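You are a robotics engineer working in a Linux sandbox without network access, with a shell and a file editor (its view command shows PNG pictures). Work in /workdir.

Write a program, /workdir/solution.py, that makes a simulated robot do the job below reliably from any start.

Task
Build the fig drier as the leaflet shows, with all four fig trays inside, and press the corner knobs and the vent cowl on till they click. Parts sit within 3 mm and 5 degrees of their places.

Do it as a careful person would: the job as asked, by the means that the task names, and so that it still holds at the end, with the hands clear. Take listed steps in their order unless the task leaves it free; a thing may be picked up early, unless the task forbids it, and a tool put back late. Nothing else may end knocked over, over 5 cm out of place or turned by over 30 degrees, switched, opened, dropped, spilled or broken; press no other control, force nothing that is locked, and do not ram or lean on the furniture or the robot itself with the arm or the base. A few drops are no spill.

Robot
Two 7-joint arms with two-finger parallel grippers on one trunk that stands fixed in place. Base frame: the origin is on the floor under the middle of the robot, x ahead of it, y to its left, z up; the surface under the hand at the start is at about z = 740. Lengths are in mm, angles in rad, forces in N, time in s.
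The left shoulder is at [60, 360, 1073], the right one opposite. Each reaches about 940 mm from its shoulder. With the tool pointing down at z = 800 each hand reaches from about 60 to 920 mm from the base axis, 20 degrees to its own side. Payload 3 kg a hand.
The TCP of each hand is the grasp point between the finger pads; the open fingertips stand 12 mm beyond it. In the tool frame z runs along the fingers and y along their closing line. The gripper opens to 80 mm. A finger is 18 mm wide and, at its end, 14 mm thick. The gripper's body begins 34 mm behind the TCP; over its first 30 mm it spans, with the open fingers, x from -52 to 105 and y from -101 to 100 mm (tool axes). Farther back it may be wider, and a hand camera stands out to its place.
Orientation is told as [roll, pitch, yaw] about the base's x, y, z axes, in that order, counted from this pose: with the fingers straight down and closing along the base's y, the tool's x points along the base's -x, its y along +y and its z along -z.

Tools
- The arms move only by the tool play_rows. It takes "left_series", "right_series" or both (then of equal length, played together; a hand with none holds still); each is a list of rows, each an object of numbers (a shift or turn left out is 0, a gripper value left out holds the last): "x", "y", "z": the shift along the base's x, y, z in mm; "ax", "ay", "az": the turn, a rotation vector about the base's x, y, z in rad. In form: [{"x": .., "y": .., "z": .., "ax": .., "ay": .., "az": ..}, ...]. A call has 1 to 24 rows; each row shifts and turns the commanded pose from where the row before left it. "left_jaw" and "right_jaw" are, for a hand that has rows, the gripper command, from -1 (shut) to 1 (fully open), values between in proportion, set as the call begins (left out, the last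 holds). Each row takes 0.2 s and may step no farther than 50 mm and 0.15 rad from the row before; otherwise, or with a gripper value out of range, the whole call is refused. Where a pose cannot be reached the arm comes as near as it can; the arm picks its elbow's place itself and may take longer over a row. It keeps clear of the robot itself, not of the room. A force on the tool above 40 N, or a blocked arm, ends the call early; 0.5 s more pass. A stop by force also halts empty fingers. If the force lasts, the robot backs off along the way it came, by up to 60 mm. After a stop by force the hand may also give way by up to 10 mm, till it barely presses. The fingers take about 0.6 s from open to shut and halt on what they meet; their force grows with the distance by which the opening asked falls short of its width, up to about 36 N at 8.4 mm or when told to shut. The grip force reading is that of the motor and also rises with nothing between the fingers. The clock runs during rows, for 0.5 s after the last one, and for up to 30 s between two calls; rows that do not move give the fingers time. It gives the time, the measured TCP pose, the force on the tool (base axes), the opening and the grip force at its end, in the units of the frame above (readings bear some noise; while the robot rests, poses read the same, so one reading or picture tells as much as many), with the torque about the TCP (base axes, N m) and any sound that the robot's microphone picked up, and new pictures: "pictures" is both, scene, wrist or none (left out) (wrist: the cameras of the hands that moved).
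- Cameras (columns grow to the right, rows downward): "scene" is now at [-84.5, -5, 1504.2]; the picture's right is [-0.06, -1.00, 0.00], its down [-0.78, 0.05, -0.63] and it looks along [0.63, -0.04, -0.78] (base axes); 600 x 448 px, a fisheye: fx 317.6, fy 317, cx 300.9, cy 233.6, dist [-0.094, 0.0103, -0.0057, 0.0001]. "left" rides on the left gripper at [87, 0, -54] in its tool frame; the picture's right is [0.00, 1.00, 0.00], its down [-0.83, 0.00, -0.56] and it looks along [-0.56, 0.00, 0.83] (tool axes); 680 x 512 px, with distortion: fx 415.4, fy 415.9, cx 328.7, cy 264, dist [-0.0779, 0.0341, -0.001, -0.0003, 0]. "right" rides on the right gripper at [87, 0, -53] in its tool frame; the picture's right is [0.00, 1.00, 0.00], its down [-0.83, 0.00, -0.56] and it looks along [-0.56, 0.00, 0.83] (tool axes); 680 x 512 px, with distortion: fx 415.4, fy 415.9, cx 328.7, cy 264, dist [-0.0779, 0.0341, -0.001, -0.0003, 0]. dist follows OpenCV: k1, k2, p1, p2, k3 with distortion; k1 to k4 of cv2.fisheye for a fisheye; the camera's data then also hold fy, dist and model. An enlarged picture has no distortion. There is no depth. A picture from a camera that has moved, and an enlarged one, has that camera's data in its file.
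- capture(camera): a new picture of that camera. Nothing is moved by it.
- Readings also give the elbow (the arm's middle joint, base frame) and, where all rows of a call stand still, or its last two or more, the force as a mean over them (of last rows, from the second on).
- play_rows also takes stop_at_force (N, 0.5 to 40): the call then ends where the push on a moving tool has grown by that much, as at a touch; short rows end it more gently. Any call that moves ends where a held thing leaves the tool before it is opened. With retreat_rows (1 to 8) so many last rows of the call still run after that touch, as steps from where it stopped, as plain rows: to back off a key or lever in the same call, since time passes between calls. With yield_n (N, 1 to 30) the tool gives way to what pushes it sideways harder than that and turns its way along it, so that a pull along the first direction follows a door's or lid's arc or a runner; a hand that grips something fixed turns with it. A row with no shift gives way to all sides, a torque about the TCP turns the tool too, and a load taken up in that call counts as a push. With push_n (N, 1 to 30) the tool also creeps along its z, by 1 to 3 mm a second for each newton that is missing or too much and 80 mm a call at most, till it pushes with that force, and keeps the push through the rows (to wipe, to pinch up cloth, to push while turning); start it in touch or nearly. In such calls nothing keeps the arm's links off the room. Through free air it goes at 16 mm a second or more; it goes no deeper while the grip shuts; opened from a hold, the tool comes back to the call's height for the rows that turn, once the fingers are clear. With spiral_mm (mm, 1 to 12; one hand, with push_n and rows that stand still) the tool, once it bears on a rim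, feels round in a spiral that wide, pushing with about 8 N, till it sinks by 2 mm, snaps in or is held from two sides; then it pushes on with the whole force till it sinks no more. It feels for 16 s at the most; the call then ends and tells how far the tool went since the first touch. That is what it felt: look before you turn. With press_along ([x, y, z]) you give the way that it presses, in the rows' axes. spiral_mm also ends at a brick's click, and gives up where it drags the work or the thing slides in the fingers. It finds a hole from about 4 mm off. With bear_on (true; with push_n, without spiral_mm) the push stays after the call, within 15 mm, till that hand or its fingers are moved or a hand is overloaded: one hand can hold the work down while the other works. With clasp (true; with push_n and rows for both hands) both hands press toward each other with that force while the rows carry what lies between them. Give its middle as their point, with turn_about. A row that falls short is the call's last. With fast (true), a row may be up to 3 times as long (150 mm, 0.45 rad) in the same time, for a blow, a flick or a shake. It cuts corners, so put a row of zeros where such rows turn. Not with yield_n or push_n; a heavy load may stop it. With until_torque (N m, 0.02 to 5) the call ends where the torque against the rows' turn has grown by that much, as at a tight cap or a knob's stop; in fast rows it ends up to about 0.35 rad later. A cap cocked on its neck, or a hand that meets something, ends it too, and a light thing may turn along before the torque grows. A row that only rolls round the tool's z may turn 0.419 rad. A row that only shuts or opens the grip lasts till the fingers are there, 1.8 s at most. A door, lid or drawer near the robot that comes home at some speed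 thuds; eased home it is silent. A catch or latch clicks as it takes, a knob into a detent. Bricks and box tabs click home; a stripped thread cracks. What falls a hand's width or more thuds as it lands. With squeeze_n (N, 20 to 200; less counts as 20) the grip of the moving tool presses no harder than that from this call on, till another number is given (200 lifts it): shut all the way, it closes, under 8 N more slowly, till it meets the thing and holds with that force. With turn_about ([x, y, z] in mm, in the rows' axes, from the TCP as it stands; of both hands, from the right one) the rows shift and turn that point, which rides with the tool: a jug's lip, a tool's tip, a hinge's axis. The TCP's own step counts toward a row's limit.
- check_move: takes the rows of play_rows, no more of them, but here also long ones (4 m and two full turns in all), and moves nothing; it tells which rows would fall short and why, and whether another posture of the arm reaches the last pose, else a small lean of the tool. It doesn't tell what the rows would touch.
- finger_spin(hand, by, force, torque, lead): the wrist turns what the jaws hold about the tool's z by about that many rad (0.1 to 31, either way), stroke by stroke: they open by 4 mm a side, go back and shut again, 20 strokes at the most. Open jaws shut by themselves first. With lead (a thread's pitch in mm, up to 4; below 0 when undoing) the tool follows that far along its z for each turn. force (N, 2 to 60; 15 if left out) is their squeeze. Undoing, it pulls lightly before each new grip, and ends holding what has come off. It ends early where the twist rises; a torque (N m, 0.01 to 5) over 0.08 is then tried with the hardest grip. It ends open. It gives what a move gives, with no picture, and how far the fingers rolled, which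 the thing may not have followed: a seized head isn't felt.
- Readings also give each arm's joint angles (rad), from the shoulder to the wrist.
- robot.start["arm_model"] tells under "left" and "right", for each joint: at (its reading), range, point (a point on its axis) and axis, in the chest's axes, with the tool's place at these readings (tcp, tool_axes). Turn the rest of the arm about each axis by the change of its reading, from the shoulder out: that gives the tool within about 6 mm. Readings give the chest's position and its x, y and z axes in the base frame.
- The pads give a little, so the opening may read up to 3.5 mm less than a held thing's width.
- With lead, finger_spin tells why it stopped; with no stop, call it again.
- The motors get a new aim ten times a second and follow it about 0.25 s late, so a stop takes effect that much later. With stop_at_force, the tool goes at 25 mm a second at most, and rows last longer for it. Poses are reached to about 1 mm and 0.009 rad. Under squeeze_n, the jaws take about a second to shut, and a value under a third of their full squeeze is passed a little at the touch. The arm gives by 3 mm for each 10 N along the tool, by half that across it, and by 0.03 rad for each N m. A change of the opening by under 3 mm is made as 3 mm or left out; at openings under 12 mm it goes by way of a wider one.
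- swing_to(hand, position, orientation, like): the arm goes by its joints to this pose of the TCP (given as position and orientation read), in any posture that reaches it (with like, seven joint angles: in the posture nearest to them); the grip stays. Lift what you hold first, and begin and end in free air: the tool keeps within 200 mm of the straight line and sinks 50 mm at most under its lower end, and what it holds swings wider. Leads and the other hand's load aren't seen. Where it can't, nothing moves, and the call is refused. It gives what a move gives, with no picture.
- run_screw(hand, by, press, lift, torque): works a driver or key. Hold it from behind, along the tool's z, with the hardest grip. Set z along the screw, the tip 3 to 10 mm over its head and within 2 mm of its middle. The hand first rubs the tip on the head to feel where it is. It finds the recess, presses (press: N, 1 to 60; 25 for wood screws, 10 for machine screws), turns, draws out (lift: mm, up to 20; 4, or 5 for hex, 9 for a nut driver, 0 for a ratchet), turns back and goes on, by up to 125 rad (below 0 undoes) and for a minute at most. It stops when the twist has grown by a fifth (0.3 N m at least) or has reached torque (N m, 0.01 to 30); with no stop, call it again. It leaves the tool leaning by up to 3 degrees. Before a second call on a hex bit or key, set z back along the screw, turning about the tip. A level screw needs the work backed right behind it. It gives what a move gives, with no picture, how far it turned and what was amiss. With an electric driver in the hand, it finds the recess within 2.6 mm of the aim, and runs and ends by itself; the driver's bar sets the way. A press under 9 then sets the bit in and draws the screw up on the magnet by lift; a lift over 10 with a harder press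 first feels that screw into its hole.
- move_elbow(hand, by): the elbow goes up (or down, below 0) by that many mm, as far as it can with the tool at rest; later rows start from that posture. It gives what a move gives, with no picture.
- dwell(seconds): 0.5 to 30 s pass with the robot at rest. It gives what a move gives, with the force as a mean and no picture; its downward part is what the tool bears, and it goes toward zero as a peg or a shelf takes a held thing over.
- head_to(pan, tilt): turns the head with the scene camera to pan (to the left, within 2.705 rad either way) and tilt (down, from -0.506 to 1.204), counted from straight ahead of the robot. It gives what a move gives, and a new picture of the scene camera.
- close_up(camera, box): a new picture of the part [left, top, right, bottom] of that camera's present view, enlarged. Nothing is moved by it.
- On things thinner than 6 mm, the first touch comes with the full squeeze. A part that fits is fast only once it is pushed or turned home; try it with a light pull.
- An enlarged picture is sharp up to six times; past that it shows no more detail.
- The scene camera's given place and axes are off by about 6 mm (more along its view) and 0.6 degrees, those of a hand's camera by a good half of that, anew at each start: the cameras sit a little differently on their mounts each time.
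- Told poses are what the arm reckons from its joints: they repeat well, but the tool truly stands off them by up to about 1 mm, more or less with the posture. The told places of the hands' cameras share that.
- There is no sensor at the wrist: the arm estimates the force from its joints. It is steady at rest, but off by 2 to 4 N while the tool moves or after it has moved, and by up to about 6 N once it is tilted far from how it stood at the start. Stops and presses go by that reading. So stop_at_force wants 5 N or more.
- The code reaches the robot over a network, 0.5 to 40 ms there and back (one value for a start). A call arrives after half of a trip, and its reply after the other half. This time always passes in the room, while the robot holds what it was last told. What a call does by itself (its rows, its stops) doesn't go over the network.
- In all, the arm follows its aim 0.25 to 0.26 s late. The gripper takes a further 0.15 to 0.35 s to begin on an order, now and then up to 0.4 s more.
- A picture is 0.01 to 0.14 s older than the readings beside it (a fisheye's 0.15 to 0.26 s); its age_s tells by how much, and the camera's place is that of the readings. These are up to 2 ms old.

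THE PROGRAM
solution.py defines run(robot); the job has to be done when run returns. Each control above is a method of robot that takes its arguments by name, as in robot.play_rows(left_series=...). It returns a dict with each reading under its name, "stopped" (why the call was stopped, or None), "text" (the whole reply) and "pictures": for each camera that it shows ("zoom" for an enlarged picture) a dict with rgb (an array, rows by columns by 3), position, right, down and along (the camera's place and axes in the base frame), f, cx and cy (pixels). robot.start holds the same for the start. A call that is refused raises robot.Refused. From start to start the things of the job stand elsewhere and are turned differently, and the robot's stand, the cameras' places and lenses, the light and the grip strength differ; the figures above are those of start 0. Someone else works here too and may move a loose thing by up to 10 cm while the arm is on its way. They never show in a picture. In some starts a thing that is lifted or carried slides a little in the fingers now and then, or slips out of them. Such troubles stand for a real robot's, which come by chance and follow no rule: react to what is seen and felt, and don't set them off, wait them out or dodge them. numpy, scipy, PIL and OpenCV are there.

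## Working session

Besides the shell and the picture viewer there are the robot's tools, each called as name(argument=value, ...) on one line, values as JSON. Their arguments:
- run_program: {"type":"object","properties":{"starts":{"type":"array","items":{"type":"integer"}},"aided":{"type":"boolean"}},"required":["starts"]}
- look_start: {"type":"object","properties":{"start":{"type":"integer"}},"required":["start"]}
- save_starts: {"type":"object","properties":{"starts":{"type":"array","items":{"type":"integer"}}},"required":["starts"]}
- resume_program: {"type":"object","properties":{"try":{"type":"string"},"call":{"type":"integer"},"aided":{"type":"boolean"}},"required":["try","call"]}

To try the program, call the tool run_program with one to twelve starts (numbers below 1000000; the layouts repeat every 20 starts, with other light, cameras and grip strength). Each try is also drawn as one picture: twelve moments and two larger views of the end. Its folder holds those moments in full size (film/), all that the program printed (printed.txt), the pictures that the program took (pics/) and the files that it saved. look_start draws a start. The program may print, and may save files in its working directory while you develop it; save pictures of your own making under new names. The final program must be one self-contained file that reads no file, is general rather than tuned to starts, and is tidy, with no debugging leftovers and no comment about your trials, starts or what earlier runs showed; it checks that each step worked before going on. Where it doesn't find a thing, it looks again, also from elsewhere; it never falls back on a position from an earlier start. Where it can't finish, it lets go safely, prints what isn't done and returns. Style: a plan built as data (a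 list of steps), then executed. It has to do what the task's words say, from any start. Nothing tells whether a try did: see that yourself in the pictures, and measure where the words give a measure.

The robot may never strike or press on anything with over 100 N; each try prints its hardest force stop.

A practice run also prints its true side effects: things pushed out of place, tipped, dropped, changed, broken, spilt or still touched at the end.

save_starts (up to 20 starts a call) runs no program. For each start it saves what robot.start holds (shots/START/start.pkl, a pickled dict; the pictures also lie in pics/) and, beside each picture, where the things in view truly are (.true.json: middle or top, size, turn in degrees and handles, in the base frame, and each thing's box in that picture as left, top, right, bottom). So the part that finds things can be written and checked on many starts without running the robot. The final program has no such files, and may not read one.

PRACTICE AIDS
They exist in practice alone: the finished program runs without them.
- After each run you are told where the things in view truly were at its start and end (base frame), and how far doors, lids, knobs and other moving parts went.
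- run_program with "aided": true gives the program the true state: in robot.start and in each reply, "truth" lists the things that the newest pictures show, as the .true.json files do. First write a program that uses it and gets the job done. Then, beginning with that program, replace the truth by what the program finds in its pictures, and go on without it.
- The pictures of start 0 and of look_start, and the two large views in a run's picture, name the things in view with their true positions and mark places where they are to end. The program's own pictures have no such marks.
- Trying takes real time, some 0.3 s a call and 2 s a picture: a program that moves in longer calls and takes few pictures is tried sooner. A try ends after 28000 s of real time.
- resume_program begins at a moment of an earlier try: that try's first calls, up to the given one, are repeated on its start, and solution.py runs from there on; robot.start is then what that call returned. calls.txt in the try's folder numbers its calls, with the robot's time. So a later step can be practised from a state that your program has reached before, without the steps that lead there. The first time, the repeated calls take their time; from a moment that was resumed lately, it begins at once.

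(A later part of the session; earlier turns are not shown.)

```bash
cd /workdir && ls && wc -l src/*.py
```

```text
dev
pics
runs
shots
solution.py
src
src_v1
src_v2
start0
   103 src/10_geometry.py
   162 src/20_shapes.py
   194 src/30_vision.py
   207 src/40_finding.py
   174 src/50_kinds.py
   198 src/60_arm.py
   117 src/70_bench.py
   276 src/72_scout.py
   210 src/75_handler.py
   368 src/80_builder.py
    44 src/90_plan.py
  2053 total
```

```bash
cd /workdir && cat src/70_bench.py src/72_scout.py
```

```text
# ---------------------------------------------------------------- the table and what is on it

TABLE_Z = 740.0
AREA = np.array([[490.0, -720.0], [960.0, 720.0]])
EMPTY_HEIGHT, LOAD_HEIGHT, BERTH = 220.0, 45.0, 25.0  # over the table, and from what stands on it


def around(pose, radius, height=0.0):
    return moved(upright(pose), circle(radius, 0.0, 12) + circle(radius, height, 12))


def surroundings(shape, pose, margin):
    """The corners of a box that holds the shape with a margin."""
    return moved(pose, list(itertools.product(*(shape.bounds + [[-margin], [margin]]).T)))


class Bench:
    """Knows where the parts are and moves the hands among them."""

    def __init__(self, robot):
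        self.robot = robot
        self.arms = self.right, self.left = Arm(robot, "right", -1), Arm(robot, "left", 1)
        self.right.mate, self.left.mate = self.left, self.right
        self.parts = []
        self.table_z = TABLE_Z
        self.building = False

    def all_of(self, kind):
        return [part for part in self.parts if part.kind is kind]

    @property
    def base(self):
        return self.all_of(BASES)[0]

    def standing(self, *but):
        return [part for part in self.parts if part not in (*but, self.left.load, self.right.load)]

    def is_on_table(self, part):
        return part.kind.marks and abs(part.pose[2, 3] - self.table_z) < 4 and tilt_of(part.pose) < 0.06

    def assembly(self, holder):
        """The base or the rack with all that sits in it. Trays lie too loosely to be measured by."""
        members = [(part.kind.shape, part.seat) for part in self.parts if part.holder is holder]
        return Shape.joined([(holder.kind.shape, IDENTITY)] + [member for member in members if member[0] is not TRAY],
                            [member for member in members if member[0] is TRAY])

    def put_at(self, holder, pose):
        holder.pose = pose
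        for part in self.parts:
            if part.holder is holder:
                part.note(pose @ part.seat)

    def obstacles(self, *but):
        return np.vstack([np.zeros((0, 3))] + [part.points() for part in self.standing(*but)])

    def is_clear(self, arm, pose, opening, points, margin=3.0):
        """Whether the hand can come down to just before a pose, and from there along its fingers into it."""
        hand, wrist = hand_shape(opening), arm.wrist(pose)
        if hand.lowest(pose) < self.table_z:
            return False
        points = points[np.abs(points - pose[:3, 3]).max(1) < 450]
        forearm, offsets = (arm.shoulder - wrist) / np.linalg.norm(arm.shoulder - wrist), points - wrist
        off_forearm = np.linalg.norm(offsets - np.clip(offsets @ forearm, 0, 380)[:, None] * forearm, axis=1)
        return not (off_forearm.min(initial=99) < 62 or hand.escape(backed(pose, margin - 0.5), pose[:3, 2], points, margin)
                    or hand.escape(backed(pose, 35), UP, points, margin))

    def headroom(self, bodies, height):
        """How far some (shape, pose) have to rise to be this high over the table and over all that stands on it."""
        points = self.obstacles()
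        points = points[points[:, 2] > self.table_z + height - BERTH]
        return max(max(self.table_z + height - shape.lowest(pose), shape.escape(pose, UP, points, BERTH))
                   for shape, pose in bodies)

    def overhead(self, arm, pose):
        """The pose straight above this one in which the hand, and its load, keep clear of everything."""
        load = [(arm.load.kind.shape, pose @ arm.lie)] if arm.load else []
        return raised(pose, self.headroom([(arm.body(), pose), *load], LOAD_HEIGHT if load else EMPTY_HEIGHT))

    def cross(self, arm, goal):
        """Up, across and down to the goal. A load is carried no higher than it has to be."""
        level = min(arm.pose[2, 3], goal[2, 3])
        poses = [raised(pose, level - pose[2, 3]) for pose in (arm.pose, *arm.way(arm.pose, goal, 38.0))]
        heights = ndimage.maximum_filter1d([self.overhead(arm, pose)[2, 3] for pose in poses], 3)
        if arm.load:
            heights[[0, -1]] = np.maximum(heights[[0, -1]], (arm.pose[2, 3], goal[2, 3]))
        else:
            heights = np.maximum(heights, np.linspace(arm.pose[2, 3], goal[2, 3], len(poses)))
        heights = np.minimum(np.maximum.accumulate(heights), np.maximum.accumulate(heights[::-1])[::-1])
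        arm.go(*(raised(pose, height - level) for pose, height in zip(poses, heights)))
        arm.raise_elbow()
        if arm.pose[2, 3] > goal[2, 3] + 2:
            arm.go(goal)

    def post(self, arm):
        """The pose from which an idle hand watches the drier."""
        return arm.looking_at(moved(self.base.pose, (0, 0, 150)), 520, -1.0 * arm.side, -0.45)

    def withdraw(self, arm, place):
        if misfit_of(arm.pose, place)[0] > 40:
            self.cross(arm, place)
            arm.untwist()

    def travel(self, arm, goal):
        """Goes to the goal, the other hand having withdrawn."""
        mate = arm.mate
        watches = self.building and mate.side * (self.post(mate)[1, 3] - goal[1, 3]) > 120
        self.withdraw(mate, self.post(mate) if watches else mate.rest)
        if apart(arm.pose, goal) < 30 and misfit_of(arm.pose, goal)[1] < 0.15:
            arm.go(goal)
        else:
            self.cross(arm, goal)

    def park(self):
        for arm in sorted(self.arms, key=lambda arm: -arm.side * arm.pose[1, 3]):
            self.withdraw(arm, arm.rest)


# ---------------------------------------------------------------- looking

# How far off a pose may be, along and about its own axes.
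ON_A_PLANE = (6.0, 6.0, 0.7, 0.002, 0.002, 0.06)
IN_THE_RACK = (3.0, 3.0, 1.0, 0.005, 0.02, 0.02)
LOOSELY_SEATED = (3.0, 3.0, 3.0, 0.02, 0.02, 0.02)
MOVED = (60.0, 60.0, 0.7, 0.002, 0.002, 0.2)
ANYHOW = (8.0, 8.0, 8.0, 0.12, 0.12, 0.12)
DRIER_PLAY = (3.0, 3.0, 0.7, 0.003, 0.003, 0.02)
BETWEEN_THE_ARMS = (1.2, 1.2, 1.2, 0.002, 0.002, 0.003)


class Scout(Bench):
    """Finds the parts and measures them."""

    def __init__(self, robot):
        super().__init__(robot)
        self.head_error = IDENTITY

    # Looking over the table

    def head_views(self):
        self.park()
        lens = View(self.robot.head_to(pan=0.0, tilt=0.8)["pictures"]["scene"], self.head_error)
        boxes = [lens.box_around(around(at(AREA[:, 0].mean(), y, self.table_z), 230, 60)) for y in (440, 0, -440)]
        return [View(self.robot.close_up(camera="scene", box=box)["pictures"]["zoom"], self.head_error)
                for box in boxes]

    @staticmethod
    def is_taken(kind, pose, others):
        """Whether a part of this kind could not stand there for the others."""
        core = moved(pose, circle(0.2 * kind.spacing, 0.0))
        return any(other.kind.shape.gap(moved(inverse(other.pose), core)) < 0 for other in others)

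    def candidates(self, views, kind, low, high, others, blockers=()):
        """The places at which the views show a part of this kind on the table, the likeliest first."""
        shape, found = FULL_RACK if kind is RACKS else kind.shape, []
        for guess, alike in search(views, kind, np.maximum(low, AREA[0]), np.minimum(high, AREA[1]), self.table_z):
            if not self.is_taken(kind, guess, others):
                starts = [(0, shift, 0, 0, 0, 0) for shift in (-20, -10, 0, 10, 20)] if kind is RACKS else (None,)
                pose, agreement = fit(views, shape, guess, ON_A_PLANE, blockers, starts=starts)
                if agreement > kind.least_agreement:
                    found.append((upright(pose), alike * agreement))
        return [pose for pose, merit in sorted(found, key=lambda entry: -entry[1]) if merit > kind.least_merit]

    def enter(self, views):
        """Notes the parts in the views that are still missing."""
        for kind in ON_TABLE:
            missing = len(self.all_of(kind)) < kind.count
            for pose in self.candidates(views, kind, *AREA, self.parts) if missing else ():
                if len(self.all_of(kind)) < kind.count and not self.is_taken(kind, pose, self.parts):
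                    if kind is BASES and pose[1, 1] < pose[0, 1]:
                        pose = pose @ at(yaw=math.pi)  # its front is the opening that faces the left arm
                    self.parts.append(part := Part(kind, pose))
                    if kind is RACKS:
                        self.parts += [Part(FRAMES, pose @ seat, part, seat) for seat in FRAMES_IN_RACK]
                        self.parts += [Part(SCREENS, pose @ seat, part, seat) for seat in SCREENS_IN_RACK]

    def survey(self, views, needed):
        """Finds the parts in the head's views, and with the hands' cameras those needed that do not show there."""
        self.parts = []
        self.enter(views)
        for arm, y, yaw in ((self.right, -440, 0), (self.right, -200, 0), (self.right, -560, 0.8),
                            (self.left, 0, -0.5), (self.left, 230, 0), (self.left, 480, 0)):
            for x in (700, 500):
                if any(len(self.all_of(kind)) < kind.count for kind in needed):
                    self.travel(arm, at(x, y, 1040, yaw))
                    self.enter([arm.look(around(at(x + 100, y, self.table_z), 400))])
        for kind in needed:
            if not self.all_of(kind):
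                raise Setback(f"no {kind.name} was found")
            self.parts += [Part(kind, self.all_of(kind)[0].pose, lost=True) for _ in range(kind.count - len(self.all_of(kind)))]

    # Looking at one part

    def blockers(self, part, pose):
        return [(other.kind.shape, other.pose) for other in self.standing(part)
                if apart(other.pose, pose) < 420 and not other.lost]

    def sight(self, arm, part):
        """Measures a part at its last place; returns whether it is still there."""
        kind = part.kind
        spread = ON_A_PLANE if self.is_on_table(part) else IN_THE_RACK if part.holder else LOOSELY_SEATED
        view = arm.look(surroundings(kind.shape, part.pose, 15))
        pose, agreement = fit([view], kind.shape, part.pose, spread, self.blockers(part, part.pose))
        least = CLEAR_SIGHT * (0.6 if part.stray and not self.is_on_table(part) else 1.0)
        there = agreement > least and misfit_of(pose, part.pose)[0] < 7
        if there:
            part.note(pose)
        return there

    def visit(self, arm, part, yaw=0.0):
        """Looks for a part from high up, where it is seen even if it has been moved; returns whether it was."""
        kind, spot = part.kind, part.pose[:2, 3]
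        if part.holder:
            self.travel(arm, self.overhead(arm, arm.looking_at(moved(part.holder.pose, 90 * UP), 400, yaw)))
            self.locate(arm, part.holder)
            return True
        self.travel(arm, self.overhead(arm, at(*part.pose[:3, 3], yaw) @ at(x=-60)))
        view = arm.look(around(part.pose, np.linalg.norm(kind.shape.bounds[1, :2]) + 120, kind.top[2]))
        others = [other for other in self.standing(part) if apart(other.pose, part.pose) > kind.spacing / 2]
        poses = self.candidates([view], kind, spot - 125, spot + 125, others, self.blockers(part, part.pose))
        if poses:
            part.note(min(poses, key=lambda pose: apart(pose, part.pose)))
        part.lost = not poses
        return bool(poses)

    def locate(self, arm, holder):
        """Measures the rack or the drier as a whole, even if it has been moved."""
        shape, guess = self.assembly(holder), holder.pose
        view = arm.look(surroundings(shape, guess, 90))
        fits = [fit([view], shape, pose, ON_A_PLANE) for pose in (RACKS.spun(guess) if holder.kind is RACKS else [guess])]
        pose, agreement = best_of(*fits, scan([view], shape, guess, MOVED, count=40000))
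        if agreement < 0.7 * CLEAR_SIGHT:
            raise Setback(f"the {holder.kind.name} is not where it was")
        self.put_at(holder, pose)

    def sight_load(self, arm, cameras, play):
        """Measures how the part lies in the hand."""
        shape = arm.load.kind.shape
        sights = [(camera.look(surroundings(shape, arm.held(), 15)), shape, ()) for camera in cameras]
        step, traces = adjust(sights, lambda step: [arm.pose @ motion(step) @ arm.lie] * len(sights), play)
        if agreement_of(traces) > 0.7 * CLEAR_SIGHT:
            arm.lie = motion(step) @ arm.lie

    def measure(self, arm, part):
        """Measures the drier and a part at it together, with both hands' cameras; returns the part's pose on the base."""
        watcher, kind, shape = arm.mate, part.kind, self.assembly(self.base)
        guess = arm.held() if part is arm.load else part.pose
        pivot, play = (arm.pose, kind.play) if part is arm.load else (guess, LOOSELY_SEATED)
        near = arm.look(surroundings(kind.shape, guess, 30))
        far = watcher.look(np.vstack([surroundings(shape, self.base.pose, 0), surroundings(kind.shape, guess, 0)]))

        def place(unknowns):
            base = self.base.pose
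            drier, pose = base @ motion(unknowns[:6]), pivot @ motion(unknowns[6:12]) @ inverse(pivot) @ guess
            skew = base @ motion(unknowns[12:]) @ inverse(base)
            return drier, pose, skew @ drier, skew @ pose

        def attempt(start):
            drier, pose = place(start)[:2]
            sights = [(view, *seen) for view in (near, far)
                      for seen in ((shape, [(kind.shape, pose)]), (kind.shape, [(shape, drier)]))]
            unknowns, traces = adjust(sights, place, (*DRIER_PLAY, *play, *BETWEEN_THE_ARMS), start=start)
            return agreement_of(traces[1::2]), agreement_of(traces[::2]), unknowns

        seen, drier_seen, unknowns = attempt(np.zeros(18))
        if drier_seen < 1.25 * CLEAR_SIGHT:
            on_base = inverse(self.base.pose) @ guess
            self.locate(watcher, self.base)
            if part is not arm.load:
                pivot = guess = self.base.pose @ on_base
            seen, drier_seen, unknowns = attempt(np.zeros(18))
        for spread in (np.divide(ANYHOW, 2), ANYHOW):
            if seen < 1.5 * kind.clear_sight:
                slid = scan([near, far], kind.shape, guess, spread, [(shape, place(unknowns)[0])])[0]
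                other = attempt(np.r_[unknowns[:6], step_of(inverse(pivot) @ slid @ inverse(guess) @ pivot), unknowns[12:]])
                seen, drier_seen, unknowns = other if other[0] > seen + 0.04 else (seen, drier_seen, unknowns)
        if seen < kind.clear_sight or drier_seen < 0.7 * CLEAR_SIGHT:
            part.lost = part is not arm.load
            raise Setback(f"the {kind.name} is not seen at the drier")
        drier, pose, skewed, _ = place(unknowns)
        watcher.posture_error = inverse(far.told @ watcher.mount_error) @ drier @ inverse(skewed) @ far.pose
        self.put_at(self.base, drier)
        part.pose = pose
        if part is arm.load:
            arm.lie = inverse(arm.pose) @ pose
        return inverse(drier) @ pose

    # Looking for a part that is lost

    def views_around(self, point, radius):
        """Pictures of what lies about a point, from all the sides that the hands can get to."""
        views, yaws = [], [2.8, 1.9, 0.95, 0.0, -0.95, -1.9, -2.8]
        for yaw in yaws if self.right.pose[1, 3] > -self.left.pose[1, 3] else yaws[::-1]:
            poses = {arm: self.overhead(arm, arm.looking_at(point, 380, yaw, -0.2)) for arm in self.arms}
            arm = max(self.arms, key=lambda arm: arm.reaches(poses[arm], -30) * (arm.slack(poses[arm]) + 30))
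            if arm.reaches(poses[arm], -30):
                arm.set_jaws(80)
                self.travel(arm, poses[arm])
                views.append(arm.look(ball(radius, 0.0) + point))
        return views

    def inspect(self, part, guess):
        """Looks closely at a place; returns whether the part lies there, about as guessed or turned over."""
        kind, before = part.kind, part.pose
        views = self.views_around(moved(guess, kind.middle), np.linalg.norm(kind.shape.bounds[1] - kind.middle) + 25)
        pose, agreement, blockers = guess, 0.0, self.blockers(part, guess)
        for _ in range(2):
            pose, agreement = best_of((pose, agreement), *(scan(views, kind.shape, start, ANYHOW, blockers)
                                                           for start in kind.flipped(pose)))
        if agreement < CLEAR_SIGHT or any(np.linalg.norm(moved(pose, kind.middle) - moved(place, kind.middle)) < 12
                                          for shape, place in blockers if shape is kind.shape):
            return False
        if kind is SCREENS:  # it is alike either way up, and topples over the edge that it lands on
            pose = min(pose, pose @ at(z=SCREEN_HEIGHT) @ rolled(math.pi),
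                       key=lambda pose: apart(pose, before) + pose[2, 3])
        part.note(pose)
        part.holder, part.lost, part.stray, part.doubts = None, False, True, 0
        return True

    def recover(self, part):
        """Finds a lost part, near its last place or else anywhere on the table."""
        last = moved(part.pose, part.kind.middle)[:2]
        elsewhere = [np.array([AREA[:, 0].mean(), y]) for y in (-520, -180, 180, 520)]
        for spot in (last, *sorted(elsewhere, key=lambda spot: np.linalg.norm(spot - last))):
            views = self.views_around(np.r_[spot, self.table_z + 50], 260)
            low, high = np.maximum(spot - 260, AREA[0] - 60), np.minimum(spot + 260, AREA[1] + 60)
            hunt = Hunt(views, self.blockers(part, at(*spot)), part.kind,
                        np.r_[low, self.table_z - CELL], np.r_[high, self.table_z + 310])
            if any(self.inspect(part, guess) for guess in hunt.guesses()):
                return self.park()
        raise Setback(f"a {part.kind.name} is nowhere to be seen")

    def find(self, kind):
        """The parts of a kind that wait to be built in, after looking for all that is lost."""
        for part in self.standing():
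            if part.lost:
                self.recover(part)
        return [part for part in self.standing() if part.kind is kind and part.holder is not self.base]

    # Finding how the cameras truly sit

    def calibrate_hand(self, arm, part):
        """Finds how the hand's camera truly sits, from one part seen from several sides."""
        shape, guess, seen = part.kind.shape, part.pose, []
        for yaw, pitch in ((0, 0), (-1.2, 0), (0, 0.4), (1.57, 0), (2.3, 0.2), (3.0, 0)):
            arm.go(arm.looking_at(guess[:3, 3], 305, -arm.side * yaw, pitch))
            view = arm.look(moved(guess, 1.3 * shape.points))
            pose, _ = fit([view], shape, guess, (10, 10, 3, 0.001, 0.001, 0.03), reaches=(12, 8, 6, 4, 3, 2),
                          starts=[(x, y, 0, 0, 0, 0) for x in (-9, 0, 9) for y in (-9, 0, 9)])
            pose, agreement = fit([view], shape, pose, (5, 5, 5, 0.02, 0.02, 0.02), reaches=(2, *FINE))
            if agreement < part.kind.least_agreement:
                raise Setback(f"the {part.kind.name} was lost from sight")
            seen.append((view.told, inverse(view.pose) @ pose))

        def misfit(unknowns):
            back = inverse(guess @ at(*unknowns[6:]))
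            errors = [step_of(back @ told @ motion(unknowns[:6]) @ local) for told, local in seen]
            return np.r_[(errors / np.array([0.3, 0.3, 0.4, 0.002, 0.002, 0.002])).ravel(),
                         unknowns[:3] / 3, unknowns[3:6] / 0.005]

        result = least_squares(misfit, np.zeros(10), x_scale=[1, 1, 1, 0.01, 0.01, 0.01, 1, 1, 1, 0.01], loss="soft_l1")
        if np.abs(result.fun.reshape(-1, 6)[:, :3]).max() > 8:
            raise Setback(f"the views of the {part.kind.name} do not agree")
        arm.mount_error = motion(result.x[:6])
        part.pose = guess @ at(*result.x[6:])

    def calibrate_head(self, views, known):
        """Finds how the head's camera truly sits, from parts that the hands have measured."""
        pairs = []
        for part in known:
            spot = part.pose[:2, 3]
            for pose in self.candidates(views, part.kind, spot - 40, spot + 40, [])[:1]:
                turn = yaw_of(part.pose) - yaw_of(pose)
                corners = [(x, y, 10) for x, y in both(70, 60)]
                pairs.append((moved(pose @ at(yaw=turn - wrapped(turn, math.pi)), corners), moved(part.pose, corners)))
        if not pairs:
            raise Setback("the head's camera does not show what the hands saw")
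        seen, true = (np.vstack(points) for points in zip(*pairs))
        view = views[1]
        told = view.told

        def rays(camera, points):
            local = moved(inverse(camera), points)
            return local / np.linalg.norm(local, axis=1, keepdims=True)

        def misfit(step):
            camera = told @ motion(step)
            return np.r_[1000 * (rays(camera, true) - rays(view.pose, seen)).ravel(), step[:3] / 6, step[3:] / 0.01]

        step = least_squares(misfit, np.zeros(6), x_scale=[1, 1, 1, 0.001, 0.001, 0.001]).x
        self.head_error = motion(step)
        return [View(view.picture, self.head_error) for view in views]
```

```bash
cd /workdir && cat src/75_handler.py
```

```text
# ---------------------------------------------------------------- taking, passing and putting down


@dataclass(eq=False)
class Hold:
    """A way for an arm to take a part where it lies."""
    arm: Arm
    part: Part
    pose: np.ndarray  # the part's, spun to suit the grip
    grip: Grip

    @cached_property
    def hand(self):
        return self.pose @ self.grip.pose


@lru_cache(maxsize=None)
def landing(kind, grip):
    """A part's pose as it meets the table: upright, or a round one as nearly so as the hand's body allows."""
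    if grip.rough is not None:
        return grip.rough
    for lean in sorted(0.08 * np.arange(-40, 41), key=abs) if kind.round else ():
        pose = raised(pitched(lean), -kind.shape.lowest(pitched(lean)))
        if hand_shape(grip.opening).lowest(pose @ grip.pose) > 1.0:
            return pose
    return IDENTITY


class Handler(Scout):
    """Moves the parts about."""

    def __init__(self, robot):
        super().__init__(robot)
        self.misses = []  # hand poses in which the fingers did not get their part
        self.known_area = AREA

    @staticmethod
    def holds(arm, part, place, grips):
        """The ways in which an arm reaches a part that lies in this place."""
        found = (Hold(arm, part, pose, grip) for pose in part.kind.spun(place) for grip in grips)
        return [hold for hold in found if arm.reaches(hold.hand)]

    def cost(self, hold):
        missed = sum((misfit_of(hold.hand, pose) < (10, 0.5)).all() for pose in self.misses)
        return hold.arm.strain(hold.hand) + hold.grip.cost + 150 * missed

    def rough_holds(self, arm, part):
        """Ways to get hold of a round part just to move it, however it lies and however tight its place."""
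        points, middle = part.points(), moved(part.pose, part.kind.middle)
        for lean, yaw in itertools.product((0.0, 0.1, 0.2, 0.3, 0.45), turns(36)):
            hand = at(*middle, arm.easy_yaw(part.pose) + arm.side * ROLL_MIDDLE) @ pitched(-lean) @ at(yaw=yaw)
            width = np.ptp(points @ hand[:3, 1])
            opening = round(width) + 10
            hand = backed(hand, max(3.0, points[:, 2].min() + 2 - hand_shape(opening).lowest(hand)))
            if arm.reaches(hand):
                yield Hold(arm, part, part.pose, Grip(inverse(part.pose) @ hand, width, opening, cost=10 * width + 200 * lean,
                                                      rough=at(*-part.pose[:2, 3], -points[:, 2].min()) @ part.pose))

    def all_holds(self, part):
        holds = [hold for arm in self.arms for hold in self.holds(arm, part, part.pose, part.kind.grips)]
        holds += [hold for arm in self.arms if part.kind.round for hold in self.rough_holds(arm, part)]
        return sorted(holds, key=self.cost)

    def is_open(self, hold, margin=3.0):
        return (self.is_clear(hold.arm, hold.hand, hold.grip.opening, self.obstacles(hold.part), margin)
                and hold.arm.can_turn_to(hold.hand))

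    def open_holds(self, holds):
        """The first few holds that are open, those ahead that leave the hand room to spare."""
        return sorted(itertools.islice(filter(self.is_open, holds), 8), key=lambda hold: not self.is_open(hold, 7.0))

    def close_on(self, arm, part, grip):
        """From just before a part, looks at it once more, goes in and shuts the fingers on it."""
        if not self.sight(arm, part):
            trouble = f"the {part.kind.name} is not where it was"
        else:
            goal = part.pose @ grip.pose
            arm.settle(backed(goal, 26))
            touched = arm.feel(-goal[:3, 2] * (26 + 3 * grip.pinch), 8, stride=2 if grip.pinch else 4)
            trouble = f"the fingers met something beside the {part.kind.name}"
            if not touched or (inverse(goal) @ arm.pose)[2, 3] < 2 + grip.pinch:
                if touched and grip.pinch:
                    arm.go(backed(arm.pose, -1.5))
                arm.set_jaws(0)
                if abs(arm.opening - grip.width) < (4 if grip.rough is None else 10):
                    arm.load, arm.grip, arm.lie = part, grip, inverse(grip.pose)
                    part.holder, part.doubts = None, 0
                    return
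                trouble = f"the fingers missed the {part.kind.name}"
                arm.set_jaws(grip.opening)
            self.misses.append(goal)
        arm.go(backed(arm.pose, 45), stride=15)
        part.doubts += 1
        part.lost = part is not arm.mate.load and (part.stray or part.doubts > 1)
        raise Setback(trouble)

    def pick(self, hold):
        """Picks a part up unless it turns out to have been moved; returns whether it did."""
        arm, part = hold.arm, hold.part
        part.pose = hold.pose
        if part.holder or self.is_on_table(part) and not part.stray:
            arm.set_jaws(80)
            if not self.visit(arm, part, yaw_of(hold.hand)) or (misfit_of(part.pose, hold.pose) > (12, 0.15)).any():
                return False
        arm.set_jaws(hold.grip.opening)
        self.travel(arm, backed(part.pose @ hold.grip.pose, 35))
        self.close_on(arm, part, hold.grip)
        if part.kind is TRAYS and self.building:
            on_base = moved(inverse(self.base.pose), part.points())
            if BASE.gap(on_base) < -10 and on_base[:, 1].mean() > 30:  # it sticks out of the drier
                arm.go(at(*self.base.pose[:3, :3] @ (0, 110 - on_base[:, 1].min(), 3)) @ arm.pose, stride=8)
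        arm.lift(30)
        if hold.grip.pinch:
            self.sight_load(arm, [arm], ANYHOW)
        return True

    def put_down(self, arm, pose):
        self.travel(arm, raised(pose, 25) @ inverse(arm.lie))
        self.sight_load(arm, [arm], arm.load.kind.play)
        arm.settle(raised(pose, 20) @ inverse(arm.lie))
        arm.feel((0, 0, -22), 6, stride=2)
        part = arm.let_go()
        part.lost, part.stray = tilt_of(pose) > 0.1, False
        part.pose = part.pose if part.lost else upright(part.pose, pose[2, 3])
        arm.go(backed(arm.pose, 35), stride=10)

    def free_spots(self, part, keep_off):
        """Places on the table for a part, the nearest first, that keep clear of these poses of the base."""
        kind, (low, high) = part.kind, self.known_area
        others, points = self.standing(part), self.obstacles(part)
        spots = [at(x, y, self.table_z, yaw) for x in np.arange(low[0], high[0], 15) for y in np.arange(low[1], high[1], 15)
                 for yaw in ((0.0,) if kind.round else (0.0, QUARTER))]
        room = kind.room + 10
        if kind.round and tilt_of(part.pose) > 0.1:  # it may roll, and the hand may have to take it from any side
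            low, room = low + (40, 0), 125
        for spot in sorted(spots, key=lambda spot: apart(spot, part.pose)):
            outline = moved(spot, kind.shape.points[::3])
            if ((outline[:, :2] > low) & (outline[:, :2] < high)).all() \
                    and all(BASE.gap(moved(inverse(pose), outline)) > room for pose in keep_off) \
                    and not self.is_taken(kind, spot, others) \
                    and kind.shape.gap(moved(inverse(spot), points)) > (35 if kind.round else 15):
                yield spot

    def landing_at(self, spot, arm, part, grip):
        """A pose at the spot in which the arm can set down a part that it holds by this grip, if there is one."""
        poses = [pose @ landing(part.kind, grip) for pose in part.kind.spun(spot)]
        for pose in sorted(poses, key=lambda pose: arm.strain(pose @ grip.pose)):
            if arm.reaches(pose @ grip.pose, 15) and self.is_open(Hold(arm, part, pose, grip)):
                return pose
        return None

    def shift(self, part, spots):
        """Sets a part down, as upright as can be, at the first of the spots to which an arm can carry it."""
        holds = self.open_holds(sorted(self.all_holds(part), key=lambda hold: tilt_of(landing(part.kind, hold.grip))
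                                       + 4 * (hold.grip.rough is not None)))
        for spot, hold in ((spot, hold) for spot in (spots if holds else ()) for hold in holds):
            pose = self.landing_at(spot, hold.arm, part, hold.grip)
            if pose is not None:
                if self.pick(hold):
                    self.put_down(hold.arm, pose)
                return True
        return False

    def put_back(self, arm):
        """Sets down what the hand holds: in its place in the rack, or on the table."""
        part = arm.load
        if part.kind.marks:
            poses = (self.landing_at(spot, arm, part, arm.grip) for spot in self.free_spots(part, [self.base.pose]))
        else:
            poses = (pose for pose in part.kind.spun(self.all_of(RACKS)[0].pose @ part.seat)
                     if arm.reaches(pose @ arm.grip.pose, 0))
        flat = at(*arm.held()[:2, 3], self.table_z) @ at(*-arm.held()[:3, 3]) @ arm.held()
        flat = raised(flat, self.headroom([(part.kind.shape, flat)], BERTH) - BERTH)
        self.put_down(arm, next((pose for pose in poses if pose is not None), flat))

    def meetings(self, giver, kind, held, grip):
        """Poses in the air, the best first, in which a part that is held so can be taken by the other hand."""
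        hand, ups = hand_shape(80), [held[:3, 2], grip.pose[:3, 2]][::giver.side]
        if abs(ups[0] @ ups[1]) > 0.5 or hand.escape(grip.pose, grip.pose[:3, 2], moved(held, hand.skin), 20):
            return []
        turn = Rotation.align_vectors([(0, 1, 1), (0, -1, 1)], ups)[0].as_rotvec()
        found = []
        for y, yaw in itertools.product((0, 130, -130, 260, -260), (0, 0.35, -0.35)):
            pose = at(620, y, self.table_z + 200, yaw) @ motion([0, 0, 0, *turn]) @ at(*-kind.middle)
            hands = ((giver, held), (giver.mate, grip.pose))
            if all(arm.reaches(pose @ place, 40) for arm, place in hands):
                pose = raised(pose, -200)
                rise = self.headroom([(kind.shape, pose)] + [(hand, pose @ place) for _, place in hands], LOAD_HEIGHT)
                found.append((rise + sum(arm.strain(pose @ place) for arm, place in hands), raised(pose, rise + 15)))
        return [pose for _, pose in sorted(found, key=lambda entry: entry[0])]

    def hand_over(self, giver, grip, pose):
        """Passes the held part to the other hand, which takes it by this grip."""
        taker, part = giver.mate, giver.load
        self.withdraw(taker, taker.rest)
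        self.cross(giver, pose @ inverse(giver.lie))
        taker.set_jaws(80)
        self.cross(taker, backed(giver.held() @ grip.pose, 110))
        for play in (ANYHOW, LOOSELY_SEATED):
            self.sight_load(giver, self.arms, play)
            part.pose, part.stray = giver.held(), True
            taker.go(backed(part.pose @ grip.pose, 35), stride=20)
        taker.set_jaws(grip.opening)
        self.close_on(taker, part, grip)
        giver.let_go()
        giver.go(backed(giver.pose, 110), stride=15)
        self.withdraw(giver, giver.rest)
        self.sight_load(taker, [taker], part.kind.play)
```

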